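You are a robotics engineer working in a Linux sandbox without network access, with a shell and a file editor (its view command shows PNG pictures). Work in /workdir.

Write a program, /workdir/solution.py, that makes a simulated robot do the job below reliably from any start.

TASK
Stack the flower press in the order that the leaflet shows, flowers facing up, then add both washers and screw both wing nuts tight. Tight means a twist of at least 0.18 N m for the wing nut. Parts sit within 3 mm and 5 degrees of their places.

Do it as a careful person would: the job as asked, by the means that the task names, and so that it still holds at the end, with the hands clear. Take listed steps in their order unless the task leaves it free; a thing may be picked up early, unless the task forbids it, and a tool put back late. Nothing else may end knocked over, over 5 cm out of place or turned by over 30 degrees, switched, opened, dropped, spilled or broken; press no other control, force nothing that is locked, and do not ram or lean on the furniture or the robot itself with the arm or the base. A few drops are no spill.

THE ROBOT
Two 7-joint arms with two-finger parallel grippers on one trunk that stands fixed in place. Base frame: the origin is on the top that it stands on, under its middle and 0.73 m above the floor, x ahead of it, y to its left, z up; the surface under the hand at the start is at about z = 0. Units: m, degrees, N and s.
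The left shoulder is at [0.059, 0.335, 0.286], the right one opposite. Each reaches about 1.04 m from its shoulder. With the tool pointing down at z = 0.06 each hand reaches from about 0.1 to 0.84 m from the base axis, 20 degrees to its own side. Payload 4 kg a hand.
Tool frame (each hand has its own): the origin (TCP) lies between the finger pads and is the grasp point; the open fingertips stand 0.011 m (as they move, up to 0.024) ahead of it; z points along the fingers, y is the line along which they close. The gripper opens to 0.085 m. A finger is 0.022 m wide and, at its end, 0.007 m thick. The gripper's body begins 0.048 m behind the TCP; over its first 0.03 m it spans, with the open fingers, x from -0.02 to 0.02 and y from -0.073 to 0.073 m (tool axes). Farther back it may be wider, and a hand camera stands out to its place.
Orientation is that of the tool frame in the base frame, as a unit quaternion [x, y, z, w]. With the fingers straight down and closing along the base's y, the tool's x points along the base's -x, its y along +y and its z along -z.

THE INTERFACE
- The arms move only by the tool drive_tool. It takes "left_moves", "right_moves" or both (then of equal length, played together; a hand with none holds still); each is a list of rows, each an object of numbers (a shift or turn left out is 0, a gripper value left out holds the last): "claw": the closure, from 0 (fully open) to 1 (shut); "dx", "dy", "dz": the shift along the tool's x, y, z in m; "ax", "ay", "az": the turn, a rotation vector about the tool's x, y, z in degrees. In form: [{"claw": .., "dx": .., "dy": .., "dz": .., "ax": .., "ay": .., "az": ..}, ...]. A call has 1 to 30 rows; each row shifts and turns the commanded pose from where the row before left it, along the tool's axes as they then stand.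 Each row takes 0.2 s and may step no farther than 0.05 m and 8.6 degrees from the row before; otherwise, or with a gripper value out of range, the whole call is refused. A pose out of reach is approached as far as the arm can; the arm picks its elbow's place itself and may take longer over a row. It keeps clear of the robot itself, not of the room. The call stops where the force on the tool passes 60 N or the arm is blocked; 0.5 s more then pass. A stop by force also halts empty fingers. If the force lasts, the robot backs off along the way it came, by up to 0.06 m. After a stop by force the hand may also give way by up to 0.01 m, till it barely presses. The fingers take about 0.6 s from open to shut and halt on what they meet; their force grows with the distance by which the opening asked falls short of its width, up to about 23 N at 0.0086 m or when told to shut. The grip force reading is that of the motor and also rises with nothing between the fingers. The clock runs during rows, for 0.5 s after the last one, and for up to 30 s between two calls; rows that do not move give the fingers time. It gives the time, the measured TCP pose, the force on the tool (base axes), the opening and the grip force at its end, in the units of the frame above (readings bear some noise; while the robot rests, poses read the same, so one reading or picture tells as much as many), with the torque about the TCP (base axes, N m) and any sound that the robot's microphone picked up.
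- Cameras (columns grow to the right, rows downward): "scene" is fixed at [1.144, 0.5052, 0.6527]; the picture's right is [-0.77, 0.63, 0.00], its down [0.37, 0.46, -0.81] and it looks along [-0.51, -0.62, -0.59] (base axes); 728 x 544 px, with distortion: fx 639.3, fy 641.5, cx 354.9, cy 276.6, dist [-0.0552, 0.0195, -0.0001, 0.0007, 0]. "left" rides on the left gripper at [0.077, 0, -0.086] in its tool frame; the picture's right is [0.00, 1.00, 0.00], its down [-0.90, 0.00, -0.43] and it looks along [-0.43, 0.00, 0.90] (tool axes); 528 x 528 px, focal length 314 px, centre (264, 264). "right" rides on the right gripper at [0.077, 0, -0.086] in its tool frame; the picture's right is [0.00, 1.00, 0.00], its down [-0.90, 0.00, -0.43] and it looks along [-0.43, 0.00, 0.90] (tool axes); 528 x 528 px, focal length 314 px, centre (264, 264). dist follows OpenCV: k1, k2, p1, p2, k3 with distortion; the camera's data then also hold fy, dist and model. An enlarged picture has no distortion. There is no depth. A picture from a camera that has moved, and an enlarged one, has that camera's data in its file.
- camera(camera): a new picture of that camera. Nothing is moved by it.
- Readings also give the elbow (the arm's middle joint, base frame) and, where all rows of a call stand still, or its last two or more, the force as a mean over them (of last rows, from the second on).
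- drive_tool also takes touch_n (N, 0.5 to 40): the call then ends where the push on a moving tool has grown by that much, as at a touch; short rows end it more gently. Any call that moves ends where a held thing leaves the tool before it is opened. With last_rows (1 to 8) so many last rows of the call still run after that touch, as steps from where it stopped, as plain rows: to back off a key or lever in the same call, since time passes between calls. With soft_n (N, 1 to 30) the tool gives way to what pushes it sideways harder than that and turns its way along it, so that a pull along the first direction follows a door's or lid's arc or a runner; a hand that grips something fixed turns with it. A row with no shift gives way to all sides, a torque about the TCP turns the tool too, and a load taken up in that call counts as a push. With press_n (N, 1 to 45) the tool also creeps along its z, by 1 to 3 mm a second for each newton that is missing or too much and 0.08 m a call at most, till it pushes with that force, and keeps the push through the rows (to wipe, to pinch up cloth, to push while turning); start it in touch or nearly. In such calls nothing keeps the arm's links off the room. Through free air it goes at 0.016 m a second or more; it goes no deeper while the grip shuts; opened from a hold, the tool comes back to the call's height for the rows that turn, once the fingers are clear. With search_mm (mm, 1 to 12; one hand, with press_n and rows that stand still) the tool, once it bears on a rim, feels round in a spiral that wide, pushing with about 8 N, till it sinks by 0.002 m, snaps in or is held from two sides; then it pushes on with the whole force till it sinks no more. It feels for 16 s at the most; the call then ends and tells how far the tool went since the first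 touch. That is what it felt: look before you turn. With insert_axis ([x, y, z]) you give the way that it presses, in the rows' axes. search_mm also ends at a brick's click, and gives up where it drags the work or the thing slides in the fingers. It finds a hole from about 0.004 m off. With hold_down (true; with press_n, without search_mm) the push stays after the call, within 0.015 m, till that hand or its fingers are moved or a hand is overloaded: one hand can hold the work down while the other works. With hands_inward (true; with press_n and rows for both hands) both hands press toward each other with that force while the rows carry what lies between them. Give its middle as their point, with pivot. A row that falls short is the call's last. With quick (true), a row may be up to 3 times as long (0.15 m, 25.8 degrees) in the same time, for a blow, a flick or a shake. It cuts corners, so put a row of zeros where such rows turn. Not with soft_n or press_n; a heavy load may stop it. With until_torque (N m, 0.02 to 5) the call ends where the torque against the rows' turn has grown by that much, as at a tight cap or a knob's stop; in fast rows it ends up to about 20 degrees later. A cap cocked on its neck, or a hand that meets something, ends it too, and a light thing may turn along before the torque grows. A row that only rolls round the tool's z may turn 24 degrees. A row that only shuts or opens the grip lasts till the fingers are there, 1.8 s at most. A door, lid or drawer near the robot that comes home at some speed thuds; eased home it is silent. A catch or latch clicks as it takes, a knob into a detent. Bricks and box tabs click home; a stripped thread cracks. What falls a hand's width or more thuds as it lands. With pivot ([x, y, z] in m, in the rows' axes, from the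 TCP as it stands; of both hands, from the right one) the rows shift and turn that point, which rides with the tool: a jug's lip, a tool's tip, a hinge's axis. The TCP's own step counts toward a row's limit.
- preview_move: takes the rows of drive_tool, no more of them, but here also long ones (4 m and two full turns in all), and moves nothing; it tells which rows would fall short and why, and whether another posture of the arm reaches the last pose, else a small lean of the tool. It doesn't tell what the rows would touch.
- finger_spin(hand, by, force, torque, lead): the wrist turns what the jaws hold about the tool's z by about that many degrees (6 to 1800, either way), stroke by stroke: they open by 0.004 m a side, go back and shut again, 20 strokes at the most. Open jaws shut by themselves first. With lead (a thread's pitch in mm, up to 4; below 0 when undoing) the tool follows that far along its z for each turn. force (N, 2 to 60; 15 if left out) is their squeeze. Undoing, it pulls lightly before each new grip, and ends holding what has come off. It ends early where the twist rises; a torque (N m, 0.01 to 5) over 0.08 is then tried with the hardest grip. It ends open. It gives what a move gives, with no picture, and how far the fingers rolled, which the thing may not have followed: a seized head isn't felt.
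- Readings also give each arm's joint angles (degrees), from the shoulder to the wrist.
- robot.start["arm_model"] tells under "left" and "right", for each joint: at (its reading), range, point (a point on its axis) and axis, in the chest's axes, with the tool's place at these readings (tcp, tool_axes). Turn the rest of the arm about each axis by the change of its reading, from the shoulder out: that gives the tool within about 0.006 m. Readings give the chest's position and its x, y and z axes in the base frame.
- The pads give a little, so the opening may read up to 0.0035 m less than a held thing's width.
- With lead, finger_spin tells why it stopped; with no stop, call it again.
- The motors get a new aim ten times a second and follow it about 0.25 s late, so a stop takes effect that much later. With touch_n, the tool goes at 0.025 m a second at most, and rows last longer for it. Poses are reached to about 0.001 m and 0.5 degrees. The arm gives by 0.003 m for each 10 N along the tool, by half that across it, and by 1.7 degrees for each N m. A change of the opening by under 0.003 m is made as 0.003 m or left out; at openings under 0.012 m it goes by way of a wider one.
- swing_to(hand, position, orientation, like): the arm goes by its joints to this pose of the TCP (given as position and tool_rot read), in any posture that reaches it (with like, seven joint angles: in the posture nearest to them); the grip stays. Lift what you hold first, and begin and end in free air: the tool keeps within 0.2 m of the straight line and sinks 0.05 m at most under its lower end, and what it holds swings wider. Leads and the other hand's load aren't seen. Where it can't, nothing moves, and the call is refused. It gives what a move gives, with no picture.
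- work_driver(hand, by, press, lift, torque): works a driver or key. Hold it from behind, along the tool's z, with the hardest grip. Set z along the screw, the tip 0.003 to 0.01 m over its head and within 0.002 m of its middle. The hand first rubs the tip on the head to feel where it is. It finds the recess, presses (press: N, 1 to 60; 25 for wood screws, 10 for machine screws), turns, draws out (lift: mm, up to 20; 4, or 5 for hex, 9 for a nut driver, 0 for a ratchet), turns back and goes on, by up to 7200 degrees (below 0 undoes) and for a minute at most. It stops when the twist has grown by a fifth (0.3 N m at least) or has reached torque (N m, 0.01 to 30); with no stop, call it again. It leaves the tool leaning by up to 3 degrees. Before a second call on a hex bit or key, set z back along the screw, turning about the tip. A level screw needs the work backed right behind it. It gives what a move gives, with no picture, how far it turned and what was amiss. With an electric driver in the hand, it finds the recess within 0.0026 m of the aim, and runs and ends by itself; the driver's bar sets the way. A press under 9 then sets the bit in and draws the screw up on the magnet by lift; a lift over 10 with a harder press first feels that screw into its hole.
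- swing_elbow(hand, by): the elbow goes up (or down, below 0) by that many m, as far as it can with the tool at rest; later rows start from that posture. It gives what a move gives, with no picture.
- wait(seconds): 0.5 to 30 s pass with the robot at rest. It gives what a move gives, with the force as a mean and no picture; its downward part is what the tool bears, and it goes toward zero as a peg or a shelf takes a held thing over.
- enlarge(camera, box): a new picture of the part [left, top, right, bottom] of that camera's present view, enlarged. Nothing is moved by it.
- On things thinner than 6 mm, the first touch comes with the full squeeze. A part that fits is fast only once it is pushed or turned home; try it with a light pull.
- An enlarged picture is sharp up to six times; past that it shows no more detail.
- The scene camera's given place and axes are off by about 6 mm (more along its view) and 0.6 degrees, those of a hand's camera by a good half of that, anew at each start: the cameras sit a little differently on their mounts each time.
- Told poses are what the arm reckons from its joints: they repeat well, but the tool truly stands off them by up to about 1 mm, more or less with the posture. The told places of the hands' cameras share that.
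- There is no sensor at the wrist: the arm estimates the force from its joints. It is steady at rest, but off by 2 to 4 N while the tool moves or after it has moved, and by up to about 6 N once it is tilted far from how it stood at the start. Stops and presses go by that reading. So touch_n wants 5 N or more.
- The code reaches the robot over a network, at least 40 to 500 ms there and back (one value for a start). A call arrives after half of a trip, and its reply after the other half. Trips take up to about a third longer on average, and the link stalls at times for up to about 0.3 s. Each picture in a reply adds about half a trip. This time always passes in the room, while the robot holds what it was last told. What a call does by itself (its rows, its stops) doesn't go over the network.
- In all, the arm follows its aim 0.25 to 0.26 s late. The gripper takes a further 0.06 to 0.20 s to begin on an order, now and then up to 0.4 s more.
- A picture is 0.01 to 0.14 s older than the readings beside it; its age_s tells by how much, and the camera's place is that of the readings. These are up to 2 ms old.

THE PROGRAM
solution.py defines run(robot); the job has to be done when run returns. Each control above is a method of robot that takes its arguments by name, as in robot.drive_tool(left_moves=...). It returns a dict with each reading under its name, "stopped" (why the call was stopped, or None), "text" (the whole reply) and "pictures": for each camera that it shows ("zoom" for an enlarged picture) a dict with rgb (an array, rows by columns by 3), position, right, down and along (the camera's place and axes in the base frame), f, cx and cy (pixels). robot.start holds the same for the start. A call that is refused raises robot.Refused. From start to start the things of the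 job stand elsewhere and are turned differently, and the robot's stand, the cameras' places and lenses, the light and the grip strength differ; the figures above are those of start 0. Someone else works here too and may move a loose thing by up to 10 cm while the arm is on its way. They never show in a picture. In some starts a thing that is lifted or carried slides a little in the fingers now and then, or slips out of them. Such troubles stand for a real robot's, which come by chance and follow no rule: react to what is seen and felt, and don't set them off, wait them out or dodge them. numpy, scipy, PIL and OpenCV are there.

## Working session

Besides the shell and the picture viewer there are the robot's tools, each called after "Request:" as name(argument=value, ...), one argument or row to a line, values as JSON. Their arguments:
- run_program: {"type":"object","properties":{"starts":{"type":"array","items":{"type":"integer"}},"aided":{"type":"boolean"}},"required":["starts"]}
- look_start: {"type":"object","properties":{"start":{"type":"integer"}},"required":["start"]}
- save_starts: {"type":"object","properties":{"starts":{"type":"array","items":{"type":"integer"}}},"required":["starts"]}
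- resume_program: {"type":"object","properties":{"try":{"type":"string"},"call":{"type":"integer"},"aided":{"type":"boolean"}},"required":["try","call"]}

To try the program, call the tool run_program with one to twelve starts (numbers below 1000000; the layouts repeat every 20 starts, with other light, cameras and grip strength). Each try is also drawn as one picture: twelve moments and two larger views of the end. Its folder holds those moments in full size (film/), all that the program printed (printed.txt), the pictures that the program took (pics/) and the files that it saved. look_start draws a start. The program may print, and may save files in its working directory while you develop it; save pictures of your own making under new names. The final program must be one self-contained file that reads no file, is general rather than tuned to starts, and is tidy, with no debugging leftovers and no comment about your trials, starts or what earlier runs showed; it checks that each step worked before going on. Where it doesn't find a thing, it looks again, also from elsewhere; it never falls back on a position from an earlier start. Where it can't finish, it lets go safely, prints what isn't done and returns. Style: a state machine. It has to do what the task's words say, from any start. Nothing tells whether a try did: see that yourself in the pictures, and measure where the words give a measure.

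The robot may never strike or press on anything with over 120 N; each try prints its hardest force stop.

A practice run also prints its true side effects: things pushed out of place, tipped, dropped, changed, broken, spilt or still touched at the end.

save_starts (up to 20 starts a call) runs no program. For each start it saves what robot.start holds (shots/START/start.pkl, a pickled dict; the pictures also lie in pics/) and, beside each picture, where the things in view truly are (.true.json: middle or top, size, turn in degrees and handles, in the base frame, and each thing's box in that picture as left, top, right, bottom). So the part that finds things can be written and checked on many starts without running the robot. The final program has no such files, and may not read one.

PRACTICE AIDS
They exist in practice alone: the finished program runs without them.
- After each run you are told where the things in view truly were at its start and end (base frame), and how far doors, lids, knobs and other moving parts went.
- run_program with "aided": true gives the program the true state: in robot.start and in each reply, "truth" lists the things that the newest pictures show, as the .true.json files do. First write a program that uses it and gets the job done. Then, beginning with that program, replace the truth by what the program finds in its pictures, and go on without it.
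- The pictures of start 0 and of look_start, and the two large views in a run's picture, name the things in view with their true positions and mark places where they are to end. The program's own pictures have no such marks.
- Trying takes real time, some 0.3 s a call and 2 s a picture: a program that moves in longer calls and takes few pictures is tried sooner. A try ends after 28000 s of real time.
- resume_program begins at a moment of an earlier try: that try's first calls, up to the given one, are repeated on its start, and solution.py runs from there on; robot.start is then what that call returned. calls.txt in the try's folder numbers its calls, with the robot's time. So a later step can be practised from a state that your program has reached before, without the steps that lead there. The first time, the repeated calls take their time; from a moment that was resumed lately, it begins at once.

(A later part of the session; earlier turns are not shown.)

```bash
cd /workdir && cat dev/p5_job.py | sed -n 1,520p
```

```text
# ---------------------------------------------------------------- grips

FINGER_WIDTH = 0.022
LEANS = (0, 10, -10, 20, -18, 28, 36, 44)
PLATE_OPENING = 0.070
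GRIP_OFFSETS = box_corners((0, 0.012, -0.012, 0.024, -0.024, 0.04, -0.04, 0.056, -0.056), (0, 0.005, -0.005), [0])
WASHER_OPENING = 0.026
CORNER_LEANS = (46, 37)
DRAG_LENGTH = 0.024
NUT_OPENING = 0.042
HUB_OPENING = 0.028
HUB_WIDTHS = (0.011, 0.0148)
WEDGE_SKEW = 13.0
NUT_VIEW_Z = CARRY_Z + 0.006


@dataclass
class Plan:
    """One way for an arm to do a step: the poses that it has to take, and what comes after it."""
    arm: Arm
    poses: list
    opening: float
    cost: float = 0.0
    part: Part = None
    then: object = None


def pose_for(in_hand, goal):
    """The pose that brings a frame which rides with the tool as near as can be to a goal frame."""
    azimuth, lean = pose_of(goal @ invert(in_hand))[3:]
    return pose_with(in_hand[:3, 3], goal[:3, 3], azimuth, lean)


def lean_to_level(in_hand):
    """The lean at which the z axis of a frame that rides with the tool points up."""
    return float(np.degrees(np.arctan2(in_hand[0, 2], -in_hand[2, 2])))


def over(pose):
    return raised(pose, max(CARRY_Z, pose[2] + 0.06))


def pinch(place, lowest, width, azimuth, lean=0.0):
    """The pose that brings the fingertips, closed to a width, to a place but no lower than a height."""
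    z = max(place[2], lowest + 0.009 * abs(np.sin(np.radians(lean))))
    return pose_with((0, 0, fingertip_reach(width)), at_height(place, z), azimuth, lean)


def lowest_fingertip(pose, width):
    return apply(tool_frame(pose), box_corners((-0.009, 0.009), [0], [fingertip_reach(width)]))[:, 2].min()


def finger_prints(pose, opening, width):
    """Points that the fingertips sweep as they close from an opening to a width."""
    xs, ys = FINGER_WIDTH * np.linspace(-0.5, 0.5, 5), np.linspace(width / 2 + 0.003, opening / 2 + 0.007, 4)
    return apply(tool_frame(pose), box_corners(xs, [*ys, *-ys], [fingertip_reach(width)]))


def plate_grip(plate, floor, azimuth, lean, offset=0 * UP, overhang=0.0045):
    """The pose in which the fingertips take a plate by its long edges and reach a little below it."""
    thickness, sag = THICKNESS[plate.kind], max(abs(plate.frame[2, 1]) * PLATE_SIZE[1] / 2 - 0.001, 0.0)
    spare = np.clip(plate.centre[2] - sag - thickness - floor - 0.0045, -0.0005, 0.0025)
    place = apply(plate.frame, offset - min(thickness + overhang, 0.0095) * UP) - sag * UP
    return pinch(place, floor + spare, PLATE_SIZE[1], azimuth, lean)


def lies_bare(washer, floor):
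    return tilt_of(washer.frame) < 12 and washer.centre[2] < floor + WASHER_THICKNESS + 0.002


def washer_grips(washer, floor):
    """Poses in which the fingers take a washer by its rim, each with the lean that then holds it level.

    On a rail the fingertips reach down past it. If it leans they stand beside what it leans on.
    Where they cannot reach past it only their sharp corners get a hold on it.
    """
    width, tilt, bare = 2 * WASHER_RADIUS, tilt_of(washer.frame), lies_bare(washer, floor)
    if tilt >= 12:
        downhill = bearing(washer.frame[:3, 2])
        place = at_height(washer.centre + 0.008 * heading(downhill), floor + 0.001)
        return [(pinch(place, 0.0, width, downhill + turn), lean) for turn, lean in ((0, tilt), (180, -tilt))]
    corner = np.array([-FINGER_WIDTH / 2, 0.0, fingertip_reach(width)])
    underside = at_height(washer.centre, floor) if bare else washer.centre - WASHER_THICKNESS * UP
    by_corners = [(pose_with(corner, underside + 0.0005 * heading(azimuth), azimuth, lean), lean)
                  for azimuth in range(0, 360, 10) for lean in CORNER_LEANS]
    by_pads = [(pinch(washer.centre - 0.005 * UP, floor - 0.0005, width, azimuth, lean), lean)
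               for azimuth in range(0, 360, 10) for lean in (0, 10, -10, 20, 30)]
    return by_corners if bare else by_corners + by_pads


def press_viewpoints(centre, azimuth, lean, asides=(0.07, -0.07), depths=(0.10, 0.085)):
    """Poses from which the camera sees both bolts past the fingers and what they hold."""
    x, middle = 0.045 + 0.0005 * min(lean, 0), at_height(centre, BOLT_TOP_Z)
    poses = np.array([pose_with((x, aside, depth), middle, azimuth, lean) for aside in asides for depth in depths])
    poses[:, 2] = np.maximum(poses[:, 2], CARRY_Z)
    return poses


def bolt_poses(top, point_in_tool, azimuth, lean):
    """The pose from which a held point and a bolt's top are both seen, and the one that joins them."""
    viewpoint = pose_with(point_in_tool, top + 0.02 * UP - 0.028 * heading(azimuth), azimuth, lean)
    return [raised(viewpoint, max(viewpoint[2], CARRY_Z)), pose_with(point_in_tool, top, azimuth, lean)]


# ---------------------------------------------------------------- the job

TABLE_SPOTS = np.array([(0.4, 0.0, 0.0), (0.34, 0.3, 0.0), (-0.34, 0.3, 0.0), (-0.4, 0.0, 0.0)])
TRUNK_CLEARANCE = 0.25
SLIDING_FORCE = 12.0
HEMMED_IN = 10.0
STROKE_STEP = 22.5
FREE_TURN = 2000.0
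CAUGHT_HEIGHT = 0.0038
LOW_HEIGHT = -0.0012
TIGHTENING_STEPS = (30.0, 6.0)
HOLDING_SPOTS = np.array([(-0.028, 0.0, 0.0), (-0.034, 0.014, 0.0), (-0.034, -0.014, 0.0)])
HOLDING_LEANS = (-60, -55, -50, -45, -40, -30, 40, 50, 60, 70)
HOLDING_FORCE = 25.0
TIGHT_OPENING = 0.0146
TIGHT_TWIST = 0.85
EASED_BY = 2.5
WORKING_DRIFT = (0.02, 12.0)
FINAL_DRIFT = (0.003, 2.0)
MOST_STEPS = 18
MOST_STRAIGHTENINGS = 3
MOST_SETBACKS = 14
MOST_STATES = 120


class Job:
    """The state machine. Each state is a method that does one thing, checks it, and gives the next state.

    next_step starts one of these chains, each of which leads back to it:
        getting ready   find_workplace > read_leaflet, locate_press > calibrate, search
        a plate         take_plate (> slide_plate) > lift_plate > thread_plate > check_stack
        a washer        take_washer (> drag_washer) > lift_washer > thread_washer > check_washer
        a nut           take_nut (> stand_nut or shift_nut) > lift_nut > start_nut > screw_nut
                        > check_press > hold_press > tighten_nut > check_nut
        tidying         put_down, straighten_press
    A setback leads to recover and revisit_press. The last state is finish.
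    """

    def __init__(self, robot):
        self.robot, self.room = robot, Room()
        self.arms = [Arm(robot, side, self.room) for side in ("left", "right")]
        self.arm, self.to_calibrate = self.arms[1], list(self.arms)
        self.overview = None
        self.steps, self.done = [], 0
        self.loose, self.vacated, self.after_lift = [], [], None
        self.misses, self.false_leads, self.slides, self.holds_tried = [], [], [], []
        self.nut_heights, self.tight_at, self.turned = {}, {}, 0.0
        self.search_places = [0.0, 0.22, -0.22]
        self.mishap, self.press_home, self.press_in_doubt = None, None, False
        self.setbacks = self.vain_searches = self.straightenings = self.states_run = 0
        self.random, self.whim = np.random.default_rng(0), np.zeros(4)

    def run(self, state):
        while state is not None:
            note_state(self, state)
            try:
                state = state()
            except (Setback, self.robot.Refused) as setback:
                print(f"Setback: {setback}.")
                self.setbacks += 1
                self.whim = self.random.normal(0.0, 0.1 * min(self.setbacks, 3), 4)
                state = self.recover
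            self.states_run += 1
            if state is not None and (self.setbacks > MOST_SETBACKS or self.states_run > MOST_STATES):
                state = self.finish

    # -- progress: a step is a kind of part and, for washers and nuts, the bolt (1 or -1) that it goes on

    @property
    def wanted(self):
        return self.steps[self.done][0]

    @property
    def end(self):
        return self.steps[self.done][1]

    @property
    def stacked(self):
        return ["base"] + [kind for kind, _ in self.steps[:self.done] if kind in KIT]

    @property
    def bolt(self):
        return bolt_top(self.room.press, self.end)

    @property
    def seat(self):
        """Height of a washer's top on the lid, where a nut comes to rest."""
        return self.room.stack_top + WASHER_THICKNESS

    def step_done(self):
        self.room.stack_top += THICKNESS.get(self.wanted, 0.0)
        self.done += 1
        self.setbacks = self.vain_searches = self.straightenings = self.states_run = 0
        self.mishap, self.misses, self.false_leads, self.holds_tried, self.whim = None, [], [], [], np.zeros(4)
        note('STEP DONE', self.done, dump(self))
        return self.next_step

    # -- choosing and moving

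    def best(self, plans, least_ease=-0.3):
        """The plan that an arm takes best, and its merit. After a setback a whim favours other ways than before."""
        best, best_merit = None, -np.inf
        for plan in sorted(plans, key=lambda plan: plan.cost):
            azimuth, lean = plan.poses[0][3:]
            cost = plan.cost + self.whim @ (plan.arm.outward, *heading(azimuth)[:2], lean / 30)
            cost += 0.06 * (plan.arm is not self.arm) + abs(wrap(azimuth - plan.arm.pose[3])) / 4000
            if 0.7 - cost > best_merit:
                ease = plan.arm.ease(plan.poses, plan.opening).min()
                merit = min(ease, 0.7) - cost - 3.0 * (ease < 0)
                if ease > least_ease and merit > best_merit:
                    best, best_merit = plan, merit
        return best, best_merit

    def choose(self, plans):
        plan, _ = self.best(plans)
        if plan is None:
            raise Setback("no arm can get there")
        note('plan', plan.arm.side, plan.poses[0], _)
        return plan

    def go(self, plan):
        """Take a plan's first pose, with the other arm out of the way unless it holds the press."""
        self.arm = plan.arm
        for other in self.arms:
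            if self.room.holder is None and (other is not self.arm or other.is_twisted()):
                other.park()
        self.arm.travel(plan.poses[0], None if self.arm.load else plan.opening)
        return plan

    def look_over(self, spot):
        """A picture of the ground around a spot."""
        across, middle, plans = bearing(self.room.board[:3, 1]), self.room.board[:3, 3], []
        for arm, turn, lean, pull in itertools.product(self.arms, range(0, 360, 30), (0, 12, 25), (0, 0.25, 0.5)):
            pose = pose_with((0, 0, 0.25), at_height(spot + pull * (middle - spot), BOARD_Z), across + turn, lean)
            plans.append(Plan(arm, [pose], FULL_OPENING, abs(wrap(turn, 180)) / 200 + lean / 100 + 2 * pull))
        return self.go(self.choose(plans)).arm.look()

    # -- keeping track of the parts

    def in_stock(self):
        return [part for part in self.loose if part.kind == self.wanted]

    def cover_of(self, plate):
        return next((other for other in self.loose
                     if other is not plate and other.kind == plate.under and plate.overlap(other, 0.004)[0] > 0), None)

    def stack_overlap(self, plate):
        return plate.overlap(Part("base", self.room.press), 0.01)[0]

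    def plates_in(self, view, spot, size):
        """Loose plates; after setbacks they are sought at more heights and farther from the board."""
        levels = (0.018, 0.027) + ((0.011, 0.04, 0.055, 0.07, 0.085) if self.setbacks else ())
        reach = 0.35 if self.vain_searches else 0.12 if self.setbacks else 0.04
        return [plate for plate in measure_plates(view, spot, size, levels, self.room.board)
                if plate.kind != "base" and not (plate.kind == self.stacked[-1] and self.stack_overlap(plate) > 0.7)
                and plate.centre[2] > -0.008 and board_margin(self.room.board, plate.centre) > -reach
                and self.room.to_leaflet(plate.centre) > -0.01]

    def small_parts_in(self, view, spot, size):
        """Loose washers or nuts, whichever are wanted: on the board, else on the lid, and last on the table."""
        nut_finder = partial(find_nuts, least_brass=FAINT_BRASS if self.vain_searches % 2 else CLEAR_BRASS)
        finder, z = (nut_finder, BOARD_Z) if self.wanted == "nut" else (find_washers, RAIL_Z)
        beside_press = view.without(*self.room.press_bodies())
        found = finder(beside_press, *board_region(self.room.board, at_height(spot, z), size, -0.004))
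        if self.setbacks:
            on_lid = finder(view, self.room.on_press(self.room.stack_top), PLATE_SIZE)
            bolts = [bolt_top(self.room.press, end) for end in (1, -1)]
            found += [part for part in on_lid if min(gap(part.centre, bolt) for bolt in bolts) > 0.011]
        if self.vain_searches > 1 and not self.worth_a_look(found):
            found = finder(beside_press, *board_region(self.room.board, at_height(spot, z), size, 0.2))
        return found

    def worth_a_look(self, parts):
        return [part for part in parts if all(gap(part.centre, lead) > 0.02 for lead in self.false_leads)]

    def take_stock(self, view, spot, size):
        """Note the loose parts of the sort now wanted that a picture shows around a spot."""
        found = self.worth_a_look((self.plates_in if self.wanted in KIT else self.small_parts_in)(view, spot, size))
        for part in found:
            part.view = view
        self.loose = found + [old for old in self.loose
                              if not any(new.kind == old.kind and gap(new.centre, old.centre) < 0.02 for new in found)]
        note('stock', stock_text(found))
        return found

    def approach(self, plan, tolerance):
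        """Go over a part and look at it again; gives it as it lies now, or None if it is no longer there."""
        old = self.go(plan).part
        self.loose.remove(old)
        for part in self.take_stock(self.arm.look(), old.centre, 0.26):
            if part.kind == old.kind and gap(part.centre, old.centre) < tolerance:
                return part
        if any(gap(old.centre, miss) < 0.02 for miss in self.misses):
            self.false_leads.append(old.centre)
        self.mishap = old.centre
        self.misses.append(old.centre)
        if len(self.misses) % 3 == 0:
            raise Setback(f"the {old.kind} is not where it was seen")
        return None

    def dismiss(self, part):
        """What did not stand a close look is passed over until a search finds nothing else."""
        self.loose.remove(part)
        self.false_leads.append(part.centre)
        return self.next_step

    def choose_from_stock(self, plans):
        """The best plan for the parts in stock; if no arm gets at them, the search goes on for others."""
        try:
            return self.choose(plans)
        except Setback:
            for part in self.in_stock():
                self.dismiss(part)
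            raise

    def ground_around(self, part):
        """How much room there is at points beside a part, as a function."""
        if part.view is None:
            return self.room.to_press
        ground = Ground(part.view.without(part.corners(0.002), *self.room.press_bodies()), self.room.board)
        return lambda points: np.minimum(ground.clearance(points), self.room.to_press(points) - 0.003)

    def pick_up(self, part, least, most):
        self.arm.grasp(part, least, most)
        self.loose.remove(part)
        self.arm.lift()

    def update_load(self, zoom, frame, support):
        """Note how a small part sits in the hand. A picture tells little of height, so what was known counts too."""
        load = self.arm.load
        note('in hand', slip_text(zoom.tool @ load.frame, frame), support)
        if support < 0.6:
            raise Setback(f"the {load.part.kind} cannot be made out in the hand")
        known, seen = (zoom.tool @ load.frame)[2, 3], frame[2, 3]
        frame = zoom.settle(frame, (known + seen) / 2, 0.0 if self.setbacks % 2 else 0.001)
        load.frame = invert(zoom.tool) @ frame

    def sight_press(self, view):
        """Update the press's place from the plate that is on top of it; False if the picture does not show that."""
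        known = self.room.board if self.room.press is None else self.room.press
        slack = 0.013 if self.arm.mount is None or "lid" in self.stacked else 0.004
        tops = [plate for plate in measure_plates(view, known[:3, 3], 0.45, [self.room.stack_top], self.room.board)
                if plate.kind == self.stacked[-1] and abs(plate.centre[2] - self.room.stack_top) < slack]
        if tops:
            top, yaw = min(tops, key=lambda plate: gap(plate.centre, known[:3, 3])), bearing(known[:3, 0])
            self.room.press = level_frame(at_height(top.centre, BOARD_Z), yaw + wrap(top.yaw - yaw, 180))
            note('press', top.centre, top.yaw)
        return bool(tops)

    def sight_bolts(self, view):
        """Update the press's place from both bolts; gives the sightings (view, end, pixel)."""
        sightings, tops = [], []
        if self.arm.mount is None:
            radius, scales, slack = 0.022, (0.93, 0.98, 1.03, 1.08), 0.015
        else:
            radius, scales, slack = 0.01, (1.0,), 0.0025
        for end in (1, -1):
            guess = bolt_top(self.room.press, end)
            zoom = self.arm.look_closely(guess, radius + 0.006)
            tops.append(find_bolt(zoom, guess, radius, scales) if view.sees(guess)[0] else None)
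            if tops[-1] is None:
                raise Setback("the bolts are not in sight")
            sightings.append((zoom, end, zoom.project(tops[-1])))
        if abs(gap(*tops) - 2 * HOLE_X) > slack:
            raise Setback("what was seen are not the two bolts")
        note('bolts', (press_between(tops) - self.room.press)[:2, 3] * 1000, gap(*tops) * 1000, bearing(tops[0] - tops[1]))
        self.room.press = press_between(tops)
        return sightings

    def sight_bolt(self, zoom):
        """Update the place of the bolt now worked on; False if the picture does not show its top."""
        top = find_bolt(zoom, self.bolt, 0.009)
        if top is not None:
            note('bolt', (top - self.bolt)[:2] * 1000)
            self.room.press = translated(self.room.press, top - self.bolt)
        return top is not None

    # -- states: getting ready

    def next_step(self):
        if not self.steps:
            return self.find_workplace
        if self.press_is_astray() and self.straightenings < MOST_STRAIGHTENINGS and not self.press_in_doubt:
            return self.straighten_press
        if self.done == len(self.steps):
            return self.finish
        if self.to_calibrate or self.press_in_doubt:
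            return self.locate_press
        if self.wanted == "nut" and self.end in self.nut_heights:
            return self.revisit_press
        if not self.in_stock():
            return self.search
        return {"washer": self.take_washer, "nut": self.take_nut}.get(self.wanted, self.take_plate)

    def find_workplace(self):
        """Find the board and the leaflet from the fixed camera or, failing that, from a raised hand."""
        for arm in self.arms:
            arm.park(swing=True)
        self.room.board = None
        if self.setbacks % 3 == 2:
            self.arm.travel(np.array([0.5, 0.1 * self.arm.outward, 0.4, 0.0, 15.0]))
            self.overview = self.arm.look()
        else:
            self.overview = View(self.robot.camera(camera="scene")["pictures"]["scene"])
        self.room.board = find_board(self.overview)
        self.room.leaflet = find_leaflet(self.overview, self.room.board)
        if self.setbacks % 3 == 1:
            corners = apply(leaflet_sheet(self.room.leaflet), rectangle_outline(LEAFLET_SIZE)[0])
            zoom = self.robot.enlarge(camera="scene", box=box_around(self.overview, corners, 0.02))["pictures"]["zoom"]
            self.plan_steps(read_order(View(zoom), self.room.leaflet))
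            return self.next_step
        return self.read_leaflet

    def read_leaflet(self):
        """Read the leaflet from close by, and correct by its place what was found from afar."""
        leaflet = self.room.leaflet
        target, facing = apply(leaflet_sheet(leaflet), leaflet_cell(2)), bearing(-leaflet[:3, 1])
        plans = []
        for arm, distance, turn, lean in itertools.product(self.arms, (0.31, 0.35), (0, 15, -15), (0, -10, -20, -30)):
            pose = pose_with(apply(arm.camera_in_tool, distance * UP), target, facing + turn, lean)
            plans.append(Plan(arm, [pose], FULL_OPENING, abs(turn) / 100 + abs(lean + 5) / 100))
        view = self.go(self.choose(plans)).arm.look()
        leaflet, support = fit_leaflet(view, leaflet, (0.03, 0.03, 0.004, 0.005, 0.005, 0.03),
                                       (0.04, 0.025, 0.012, 0.004))
        note('leaflet', (leaflet - self.room.leaflet)[:3, 3] * 1000, leaflet[:3, 3], bearing(leaflet[:3, 0]), support)
        if support < 0.7:
            raise Setback("the leaflet is not in sight")
        order = read_order(view, leaflet)
        seen, _ = fit_leaflet(self.overview, self.room.leaflet, (0.03, 0.03, 0.03, 0.012, 0.012, 0.012), (0.005, 0.003))
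        self.overview.mount = invert(self.overview.told) @ leaflet @ invert(seen) @ self.overview.frame
        self.room.board, self.room.leaflet = find_board(self.overview), leaflet
        note('board', self.room.board[:3, 3], bearing(self.room.board[:3, 0]), order)
        self.plan_steps(order)
        return self.next_step

    def plan_steps(self, order):
        self.steps = [(kind, 0) for kind in order] + [("washer", 1), ("washer", -1), ("nut", 1), ("nut", -1)]

    def locate_press(self):
        """Find the press from above; a plate that has fallen across it is taken off first."""
        spot = (self.room.board if self.room.press is None else self.room.press)[:3, 3]
        view = self.look_over(spot)
        found = self.sight_press(view)
        if self.room.press is not None:
            self.take_stock(view, spot, 0.5)
            covered = self.wanted in KIT and any(self.stack_overlap(plate) > 0 for plate in self.in_stock())
            if covered and not self.to_calibrate:
                return self.take_plate
        if not found:
            raise Setback("the press is not in sight")
        self.press_in_doubt = False
        return self.calibrate if self.to_calibrate else self.revisit_press if self.setbacks else self.next_step

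    def calibrate(self):
        """Find where a hand's camera sits by looking at the bolts from several sides."""
        arm = self.arm if self.arm in self.to_calibrate else self.to_calibrate[0]
        centre, along = self.room.press[:3, 3], bearing(self.room.press[:3, 0])
        plans = []
        for turn, depth in zip((0, 90, 180, 270), 2 * (0.11, 0.07)):
            plans.append(self.best([Plan(arm, press_viewpoints(centre, along + turn + slack, lean, [0.0], [depth]),
                                         FULL_OPENING, abs(lean) / 100 + abs(slack) / 400)
                                    for slack in (0, 25, -25) for lean in LEANS], 0.0)[0])
        plans = sorted(filter(None, plans), key=lambda plan: arm.posture(plan.poses[0])[0][6])
        if len(plans) >= 2 and self.setbacks < MOST_SETBACKS - 3:
            sightings = []
            for plan in plans[::1 if arm.read("joint angles")[6] < 0 else -1]:
                sightings += self.sight_bolts(self.go(plan).arm.look())
            mount, press, miss = fit_mount(sightings, self.room.press)
            note('calibrated', arm.side, mount[:3, 3] * 1000, np.degrees(cv2.Rodrigues(mount[:3, :3])[0].ravel()), miss * 1000, len(sightings), press[:2, 3], bearing(press[:3, 0]), arm.gains)
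            if miss > 0.001:
                raise Setback("the sightings of the bolts do not agree")
            arm.mount, self.room.press = mount, press
        self.to_calibrate.remove(arm)
        return self.calibrate if self.to_calibrate else self.next_step

    def search_spots(self):
        """Where the last mishap was, then the board part by part, and after a vain search the table around it."""
        board, aside = self.room.board, (0.0, 0.0, -0.13, 0.1)[self.setbacks % 4]
        mishap, self.mishap = self.mishap, None
        if mishap is not None and board_margin(board, mishap) > -0.1:
            yield mishap
        for _ in range(len(self.search_places)):
            self.search_places.append(self.search_places.pop(0))
            yield apply(board, (self.search_places[0] * (1 + 3 * abs(aside)), aside, 0))
        if self.vain_searches:
            yield from (spot for spot in apply(board, TABLE_SPOTS) if gap(spot, 0 * UP) > TRUNK_CLEARANCE)

    def search(self):
        """Look from place to place until the wanted part is found; last of all, look under the lid."""
        for spot in self.search_spots():
            self.take_stock(self.look_over(spot), spot, 0.5)
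            if self.in_stock():
                return self.next_step
        self.false_leads.clear()
        self.vain_searches += 1
        lid = next((part for part in self.loose if part.kind == "lid"), None)
        if lid is None or self.setbacks % 3:
            raise Setback(f"no {self.wanted} is in sight")
        self.loose.append(Part(self.wanted, translated(lid.frame, -THICKNESS["lid"] * UP), under="lid"))
        return self.take_plate

    # -- states: the plates

    def stack_goals(self, kind):
        """Where a plate goes on the press, as (frame, cost); the prints are all to point one way."""
        top = self.room.stack_top + THICKNESS[kind]
        either_way = kind == "spacer" or not set(self.stacked) & set(FLOWERS)
        return [(self.room.on_press(top), 0.0), (self.room.on_press(top, 180.0), 0.0 if either_way else 2.0)]

    def rail_goals(self, kind):
        """Free places on the rails, as (frame, cost); best are those from which the press is easily reached."""
        goals = []
        for place in self.vacated:
            plate = Part(kind, translated(place, THICKNESS[kind] * UP))
            if not any(other.kind in KIT and plate.overlap(other, 0.02)[0] > 0 for other in self.loose):
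                for turn in (0.0, 180.0):
```

```bash
cd /workdir && cat dev/p5_job.py | sed -n 520,860p
```

```text
                for turn in (0.0, 180.0):
                    turned = Part(kind, plate.frame @ level_frame(0 * UP, turn))
                    goals.append((turned.frame, min(0.7 - self.best(self.stacking_plans(turned))[1], 6.0)))
        return goals

    def carrying_plans(self, plate, goals, then):
        floor = self.room.floor_under(plate.centre)
        for arm, side, lean in itertools.product(self.arms, (0, 180), LEANS):
            grip = plate_grip(plate, floor, plate.yaw + side, lean)
            for goal, cost in goals:
                laid = pose_for(invert(tool_frame(grip)) @ plate.frame, goal)
                yield Plan(arm, [over(grip), grip, moved(laid, 0.005 * UP), raised(laid, CARRY_Z)], PLATE_OPENING,
                           cost + abs(lean) / 60 + 0.1 * (lean < 0), plate, then)

    def stacking_plans(self, plate):
        """A plate that lies on or against the press goes before others of its kind."""
        for plan in self.carrying_plans(plate, self.stack_goals(plate.kind), self.thread_plate):
            if plan.arm.mount is not None:
                viewpoints = press_viewpoints(self.room.press[:3, 3], *plan.poses[2][3:])
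                plan.poses.append(viewpoints[plan.arm.ease(viewpoints, PLATE_OPENING).argmax()])
                plan.cost += 0.5 * max(1.7 - plate.score, 0.0) + abs(plate.frame[2, 1])
                plan.cost -= 5.0 * (self.stack_overlap(plate) > 0)
                yield plan

    def room_by_press(self, plate, grip):
        """How much room the press leaves for the open fingers, which get thicker upward, in a grip on a plate."""
        level = plate.centre[2] - abs(plate.frame[2, 1]) * PLATE_SIZE[1] / 2
        prints = finger_prints(grip, PLATE_OPENING, PLATE_SIZE[1]) * (1, 1, 0) + level * UP
        return self.room.to_press(prints).min() - 0.001 - 0.3 * max(self.room.stack_top - level, 0.0)

    def plate_grips(self, plate, azimuth, lean):
        """Grips on a plate as (cost, offset, pose); where things lie beside it the fingertips stay higher."""
        floor, room_at = self.room.floor_under(plate.centre), self.ground_around(plate)
        for offset in GRIP_OFFSETS:
            grip, cost = plate_grip(plate, floor, azimuth, lean, offset), np.abs(offset) @ (40, 110, 0)
            if room_at(finger_prints(grip, PLATE_OPENING, PLATE_SIZE[1])).min() < 0.001:
                grip, cost = plate_grip(plate, floor, azimuth, lean, offset, 0.0), cost + (1.2, 2.6)[self.setbacks > 1]
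            yield cost + HEMMED_IN * (self.room_by_press(plate, grip) < 0), offset, grip

    def best_slide(self, plate):
        """The shift that makes most room beside a plate without sweeping it into things or the way it stuck before."""
        room, room_at = self.room, self.ground_around(plate)
        edge, normals = apply(plate.frame, PLATE_EDGE[0]), PLATE_EDGE[1] @ plate.frame[:3, :3].T
        grips = [plate_grip(plate, 0.0, plate.yaw, 0.0, along * heading(0.0)) for along in (0.0, 0.04, -0.04)]
        stuck = [way for place, way in self.slides if gap(place, plate.centre) < 0.012]
        lengths, options = np.arange(0.003, 0.09, 0.003), []

        def spare(grip):
            prints = finger_prints(grip, PLATE_OPENING, PLATE_SIZE[1])
            return min(max(room_at(prints).min(), 0.0) + 0.005, self.room_by_press(plate, grip), 0.012)

        for way in heading(plate.yaw + np.arange(0.0, 360.0, 10.0)):
            track = edge + lengths[:, None, None] * way
            bumps = np.cumsum((np.minimum(room_at(track), room.to_leaflet(track)) <= 0) @ np.maximum(normals @ way, 0))
            for length, bump in zip(lengths[3::3], bumps[3::3]):
                gain = max(spare(moved(grip, length * way)) - 0.08 * gap(grip, plate.centre) for grip in grips)
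                inside = min(board_margin(room.board, plate.centre + length * way), 0.04)
                cost = min(bump, 2.5) + bump / 100 + 8 * length - 100 * gain - 20 * inside
                options.append((cost + sum(max(way @ old, 0.0) ** 2 for old in stuck), length * way))
        return min(options, key=lambda option: option[0])[1]

    def sliding_plans(self, plate):
        """Ways to draw a plate along under the shut fingertips; they are the last resort."""
        shift = self.best_slide(plate)
        for arm, along, turn, lean in itertools.product(self.arms, (0, 0.04, -0.04), range(0, 360, 30), LEANS):
            place = apply(plate.frame, (along, 0.01 * unit(shift) @ plate.frame[:3, 1], 0))
            pose = pinch(place, place[2], 0.0, plate.yaw + turn, lean)
            cost = 9.0 + 20 * abs(along) + abs(lean) / 30
            yield Plan(arm, [over(pose), pose, moved(pose, shift)], 0.0, cost, plate, self.slide_plate)

    def take_plate(self):
        """Go over the next plate, or first one that lies on it; one that is far from the press is to be laid nearer."""
        plans = [plan for plate in self.in_stock() if not self.cover_of(plate) for plan in self.stacking_plans(plate)]
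        if self.best(plans)[1] < -1.0:
            for plate in self.in_stock():
                plate = self.cover_of(plate) or plate
                goals = [(goal, cost + 1.0) for goal, cost in self.rail_goals(plate.kind)]
                plans += [*self.carrying_plans(plate, goals, self.put_down), *self.sliding_plans(plate)]
        plan = self.choose_from_stock(plans)
        plate = self.approach(replace(plan, opening=PLATE_OPENING), 0.015)
        if plate is None or self.cover_of(plate) or abs(wrap(plate.yaw - plan.part.yaw, 180)) > 15:
            return self.next_step
        self.loose.sort(key=lambda part: part is not plate)
        self.after_lift = plan.then
        return self.slide_plate if plan.then == self.slide_plate else self.lift_plate

    def lift_plate(self):
        """Grip the plate where the fingers have room; if they have none, slide it clear first.

        One that has to be gripped near its end is laid down again for a better hold.
        """
        arm, plate = self.arm, self.loose[0]
        azimuth, lean = pose_of(arm.aim)[3:]
        azimuth += wrap(plate.yaw - azimuth, 180)
        cost, offset, grip = min(self.plate_grips(plate, azimuth, lean), key=lambda option: option[0])
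        note('grip', grip, cost, offset, 'by press', self.room_by_press(plate, grip))
        crowded = cost >= HEMMED_IN or (cost > 2.5 and self.setbacks % 2 == 0)
        if crowded and self.room.floor_under(plate.centre) < self.room.stack_top:
            return self.slide_plate
        arm.move(moved(grip, (0.045 if cost > 1 else 0.022) * UP))
        if self.setbacks % 3 == 0 < self.setbacks and tilt_of(plate.frame) < 4:
            grip = plate_grip(plate, self.feel_underside(plate, grip) + 0.0008, azimuth, lean, offset)
        if not arm.move(grip, touch_n=6):
            if arm.pose[2] > grip[2] + 0.012:
                raise Setback(f"the fingers met something beside the {plate.kind}")
            arm.move(moved(arm.pose, 0.0035 * UP))
        if abs(plate.centre[2] - THICKNESS[plate.kind] - RAIL_Z) < 0.002 and tilt_of(plate.frame) < 2.5:
            self.vacated.append(level_frame(at_height(plate.centre, RAIL_Z), plate.yaw))
        self.pick_up(plate, PLATE_SIZE[1] - 0.004, PLATE_SIZE[1] + 0.003)
        return self.put_down if abs(offset[0]) > 0.03 else self.after_lift

    def feel_underside(self, plate, grip):
        """A plate that gave trouble may hide another; a touch on its top tells how deep a grip on it alone goes."""
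        arm = self.arm
        arm.play(arm.rows_open(0.03))
        if not arm.move(moved(grip, -0.002 * UP), touch_n=6):
            plate.frame = translated(plate.frame, (lowest_fingertip(arm.pose, arm.opening) - plate.centre[2]) * UP)
        note('felt', plate.centre * 1000)
        arm.play(arm.rows_to(moved(arm.pose, 0.02 * UP)))
        arm.play(arm.rows_open(PLATE_OPENING))
        return plate.centre[2] - THICKNESS[plate.kind]

    def slide_plate(self):
        """Bear down on the plate and draw it along, following it down if it leans; then see where it has got to."""
        plate = self.loose.pop(0)
        _, start, end = self.go(self.choose(self.sliding_plans(plate))).poses
        arm, tare, shift = self.arm, np.array(self.arm.read("ft_force")), (end - start)[:3]
        note('slide', shift * 1000)
        self.slides.append((plate.centre, unit(shift)))
        arm.move(moved(start, 0.002 * UP), touch_n=6)
        if arm.pose[2] > start[2] + 0.025:
            raise Setback(f"the fingers met something above the {plate.kind}")
        for _ in range(4):
            arm.bear_down(SLIDING_FORCE, tare)
            arm.play(arm.rows_to(moved(pose_of(arm.aim), shift / 4), stride=0.005))
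            rep(arm, 'slid')
        arm.release(0.0, CARRY_Z)
        self.mishap = plate.centre + shift
        self.setbacks += 1
        return self.search

    def miss_at_hole(self):
        """How far the bolt under the camera stands off its hole in the held plate, if it can be seen through it."""
        arm, eye = self.arm, (self.arm.frame @ self.arm.camera_in_tool)[:3, 3]
        hole = min(apply(arm.frame @ arm.load.frame, HOLES - THICKNESS[self.wanted] * UP), key=partial(gap, eye))
        zoom = arm.look_closely(hole, 0.008)
        top, score = seek(zoom, ring_outline(BOLT_FLAT_RADIUS), at_height(hole, BOLT_TOP_Z), 0.002, 0.0001)
        note('miss', (top - hole) * 1000, score, gap(hole, eye))
        return at_height(top - hole, 0.0) * (score > 0.55 and gap(hole, eye) < 0.05)

    def thread_plate(self):
        """Measure the bolts and the plate in the hand from one place, then lower the plate over the bolts.

        A plate that is held so askew that it would jam on them is laid down flat first.
        """
        arm, load, room = self.arm, self.arm.load, self.room
        thickness, spread = THICKNESS[self.wanted], (0.006, 0.002, 0.004, 0.03, 0.1, 0.03)
        plans = []
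        for goal, cost in self.stack_goals(self.wanted):
            laid = pose_for(load.frame, goal)
            plans += [Plan(arm, [viewpoint, moved(laid, 0.005 * UP), raised(laid, CARRY_Z)], PLATE_OPENING, cost)
                      for viewpoint in press_viewpoints(room.press[:3, 3], *laid[3:])]
        view = self.go(self.choose(plans)).arm.look()
        self.sight_bolts(view)
        frame = find_held_plate(view, view.tool @ load.frame, spread)
        holes = [hole for hole in apply(frame, HOLES) if view.sees(hole)[0]]
        frame, support = fit_plate(view, frame, spread, [arm.look_closely(hole, 0.012) for hole in holes])
        note('in hand', slip_text(view.tool @ load.frame, frame), support)
        if support < 0.7:
            raise Setback(f"the {self.wanted} cannot be made out in the hand")
        load.frame = invert(view.tool) @ frame
        if thickness * abs(frame[2, 1]) > 0.0011:
            return self.put_down
        turn = 0.0 if frame[:3, 0] @ room.press[:3, 0] > 0 else 180.0
        above = pose_for(load.frame, room.on_press(BOLT_TOP_Z + thickness + 0.002, turn))
        aim, free = arm.close_in(above), False
        for attempt in range(2):
            miss = self.miss_at_hole()
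            if attempt or np.linalg.norm(miss) > 0.0004:
                above, aim = moved(above, miss), moved(aim, miss)
                arm.play(arm.rows_to(moved(aim, 0.003 * UP), aim))
            free = arm.move(moved(aim, -0.007 * UP), touch_n=12) and arm.pose[2] < aim[2] - 0.0048
            rep(arm, 'entry')
            if free:
                break
        view = arm.look()
        frame, _ = fit_plate(view, view.tool @ load.frame, spread)
        note('entered', slip_text(view.tool @ load.frame, frame), _)
        load.frame = invert(view.tool) @ frame
        if not free or apply(frame, HOLES - thickness * UP)[:, 2].max() > BOLT_TOP_Z - 0.0018:
            raise Setback(f"the {self.wanted} did not go over the bolts")
        tips = lowest_fingertip(above, PLATE_SIZE[1])
        arm.move(moved(above, (room.stack_top + 0.001 - min(tips, BOLT_TOP_Z + 0.001)) * UP), touch_n=6)
        rep(arm, 'down')
        arm.release(PLATE_OPENING, CARRY_Z + 0.012)
        return self.check_stack

    def check_stack(self):
        """Tell from the top of the stack whether the next plate is on it."""
        view, room = self.arm.look(), self.room
        for kind, z in ((self.wanted, room.stack_top + THICKNESS[self.wanted]), (self.stacked[-1], room.stack_top)):
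            frame, support = fit_plate(view, room.on_press(z), (0.003, 0.003, 0.005, 0.03, 0.05, 0.03))
            seen, turn = name_plate(view, frame, board_colour_in(view, room.board))
            note('top', kind, seen, turn, slip_text(room.on_press(z), frame), support)
            misfit = max(tilt_of(frame) / 2.5, np.linalg.norm((frame - room.on_press(z))[:3, 3]) / 0.004)
            allowed = min(1.0 + 0.2 * self.setbacks, 2.0) if kind == self.wanted else 2.0
            if seen != kind or support < 0.6 or misfit > allowed:
                continue
            if kind != self.wanted:
                return self.search
            if kind in FLOWERS and not set(self.stacked) & set(FLOWERS):
                room.press = room.on_press(BOARD_Z, turn)
            if kind == "lid":
                self.press_home = room.press
            return self.step_done()
        self.setbacks += 1
        return self.locate_press

    # -- states: the washers

    def washer_plans(self, washer):
        """Ways to lift a washer, or to draw one that lies bare to where there is room for that."""
        floor, room_at, width = self.room.floor_under(washer.centre), self.ground_around(washer), 2 * WASHER_RADIUS
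        grips, bare = washer_grips(washer, floor), lies_bare(washer, floor)
        for arm, lean in itertools.product(self.arms, {lean for _, lean in grips}):
            at_bolt = self.best([Plan(arm, bolt_poses(self.bolt, 0.019 * UP, azimuth, lean), WASHER_OPENING)
                                 for azimuth in range(0, 360, 30)], 0.05)[0]
            for grip in [grip for grip, level in grips if level == lean and arm.mount is not None]:
                by_corners = grip[4] in CORNER_LEANS
                stance = pinch(washer.centre, 0.0, width, grip[3]) if by_corners else grip
                prints, on_rail = finger_prints(stance, WASHER_OPENING, width), by_corners and not bare
                room = np.where(floor > BOARD_Z, 1.0, (self.room.to_press if on_rail else room_at)(prints))
                cost = abs(lean - by_corners * CORNER_LEANS[0]) / 60 + 3.0 * on_rail + 5.0 * (at_bolt is None)
                cost += 2.0 * (room < 0.001).any() + 4 * np.maximum(1 - room / 0.008, 0).mean() - washer.score
                yield Plan(arm, [over(grip), grip], WASHER_OPENING, cost, washer, self.lift_washer)
        if not bare or floor != BOARD_Z:
            return
        for arm, way, turn in itertools.product(self.arms, range(0, 360, 15), (90, -90)):
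            track = washer.centre + np.outer(np.linspace(0.004, 0.004 + DRAG_LENGTH, 4), heading(way))
            grip = pinch(track[0], 0.0, 0.0, way + turn)
            room = np.minimum(room_at(track), board_margin(self.room.board, track))
            cost = 1.5 + 60 * np.maximum(np.linspace(0.013, 0.03, 4) - room, 0).sum()
            yield Plan(arm, [over(grip), grip], 0.0, cost - washer.score, washer, self.drag_washer)

    def take_washer(self):
        """Measure a washer from close by and again from over its grip, then bring the fingers down."""
        plans = [plan for part in self.in_stock() for plan in self.washer_plans(part)]
        washer = self.approach(self.choose_from_stock(plans), 0.015)
        if washer is None:
            return self.next_step
        zooms, floor = [], self.room.floor_under(washer.centre)
        for _ in range(2):
            zooms.insert(0, self.arm.look_closely(washer.centre, 0.02))
            washer.frame, support = measure_washer(zooms, washer.centre, floor)
            note('washer', washer.centre * 1000, tilt_of(washer.frame), bearing(washer.frame[:3, 2]), support)
            if support < 0.6:
                return self.dismiss(washer)
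            plan = self.go(self.choose(self.washer_plans(washer)))
        arm, grip = self.arm, plan.poses[1]
        aim, by_corners = arm.close_in(moved(grip, 0.008 * UP), (0.012, 0.0)), grip[4] in CORNER_LEANS
        if not arm.move(moved(aim, -(0.014 if by_corners else 0.008) * UP), touch_n=6):
            if arm.pose[2] > grip[2] + 0.005:
                raise Setback("the fingers met something beside the washer")
            arm.move(moved(arm.pose, (-0.003 if by_corners else 0.001) * UP))
        slope = np.arcsin(washer.frame[:3, 2] @ heading(grip[3]))
        washer.frame = level_frame(washer.centre, grip[3]) @ nudge([0, 0, 0, 0, slope, 0])
        self.loose.sort(key=lambda part: part is not washer)
        return plan.then

    def drag_washer(self):
        """Draw the washer along under the shut fingertips, to the side on which they bear on it."""
        arm, washer, across = self.arm, self.loose[0], self.arm.frame[:3, 1]
        shift = at_height(across, 0.0) * np.copysign(DRAG_LENGTH, (arm.pose[:3] - washer.centre) @ across)
        arm.move(moved(pose_of(arm.aim), shift), stride=0.006)
        rep(arm, 'dragged')
        arm.release(0.0, CARRY_Z)
        washer.frame = translated(washer.frame, shift)
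        return self.take_washer

    def lift_washer(self):
        self.pick_up(self.loose[0], 2 * WASHER_RADIUS - 0.004, 2 * WASHER_RADIUS + 0.0015)
        return self.thread_washer

    def thread_washer(self):
        """Measure the bolt and the washer in the hand from one place, then lower the washer over the bolt."""
        arm, load = self.arm, self.arm.load
        plans = [Plan(arm, bolt_poses(self.bolt, load.frame[:3, 3], azimuth, lean_to_level(load.frame) + slack),
                      WASHER_OPENING, abs(slack) / 20)
                 for azimuth in arm.pose[3] + np.arange(0, 360, 15) for slack in (0, 10, -10)]
        viewpoint = self.go(self.choose(plans)).poses[0]
        zoom = arm.look_closely([self.bolt, apply(arm.frame, load.frame[:3, 3])], 0.014)
        if not self.sight_bolt(zoom):
            raise Setback("the bolt is not in sight")
        self.update_load(zoom, *find_held_washer(zoom, load.frame))
        lean = viewpoint[4] + np.clip(lean_to_level(load.frame) - viewpoint[4], -15, 15)
        above = pose_with(load.frame[:3, 3], self.bolt + (WASHER_THICKNESS + 0.002) * UP, viewpoint[3], lean)
        aim = arm.close_in(above, (0.008, 0.004, 0.0))
        depth = np.clip(lowest_fingertip(arm.pose, 2 * WASHER_RADIUS) - self.room.stack_top - 0.0005, 0.006, 0.009)
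        if not arm.move(moved(aim, -depth * UP), touch_n=6) and arm.pose[2] > aim[2] - 0.005:
            arm.wriggle()
            rep(arm, 'wriggled')
            arm.move(raised(pose_of(arm.aim), aim[2] - depth), touch_n=6)
        rep(arm, 'entered')
        held = apply(arm.frame, load.frame[:3, 3])
        zoom = arm.look_closely(held, 0.016)
        self.sight_bolt(zoom)
        frame, support = find_held_washer(zoom, load.frame)
        miss = gap(zoom.at_level(frame[:3, 3], held[2]), self.bolt)
        note('over the bolt', miss * 1000, held[2] * 1000, support)
        if support < 0.6 or miss > 0.0025 or held[2] > BOLT_TOP_Z:
            raise Setback("the washer did not go over the bolt")
        arm.release(WASHER_OPENING, CARRY_Z)
        arm.move(viewpoint)
        return self.check_washer

    def check_washer(self):
        zoom = self.arm.look_closely(self.bolt - 0.005 * UP, 0.02)
        if not self.sight_bolt(zoom):
            self.setbacks += 1
            return self.locate_press
        place, score = seek(zoom, ring_outline(WASHER_RADIUS), at_height(self.bolt, self.seat), 0.004, 0.00015)
        note('washer on the lid', (place - self.bolt)[:2] * 1000, score)
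        if score > 0.5 and gap(place, self.bolt) < 0.002:
            return self.step_done()
        self.setbacks += 1
        return self.search

    # -- states: the wing nuts

    def stroke_plans(self, arm, azimuths, sweeps=(180.0,)):
        """Ways to turn the nut on the bolt: the poses are one above it, then those of a stroke."""
        if arm.mount is None or arm is self.room.holder:
            return
        place = at_height(self.bolt, self.seat + 0.0025)
        for azimuth, sweep in itertools.product(azimuths, sweeps):
            turns = np.arange(0.0, sweep + 1, STROKE_STEP)
            poses = [pinch(place, 0.0, 2 * HUB_RADIUS, azimuth - turn) for turn in turns]
            wrist = np.abs(arm.posture(np.array(poses))[0][:, 6] - 15).max()
            cost = (180 - sweep) / 60 + max(wrist - 95, 0) / 150
            yield Plan(arm, [raised(poses[0], NUT_VIEW_Z), *poses], NUT_OPENING, cost)
```

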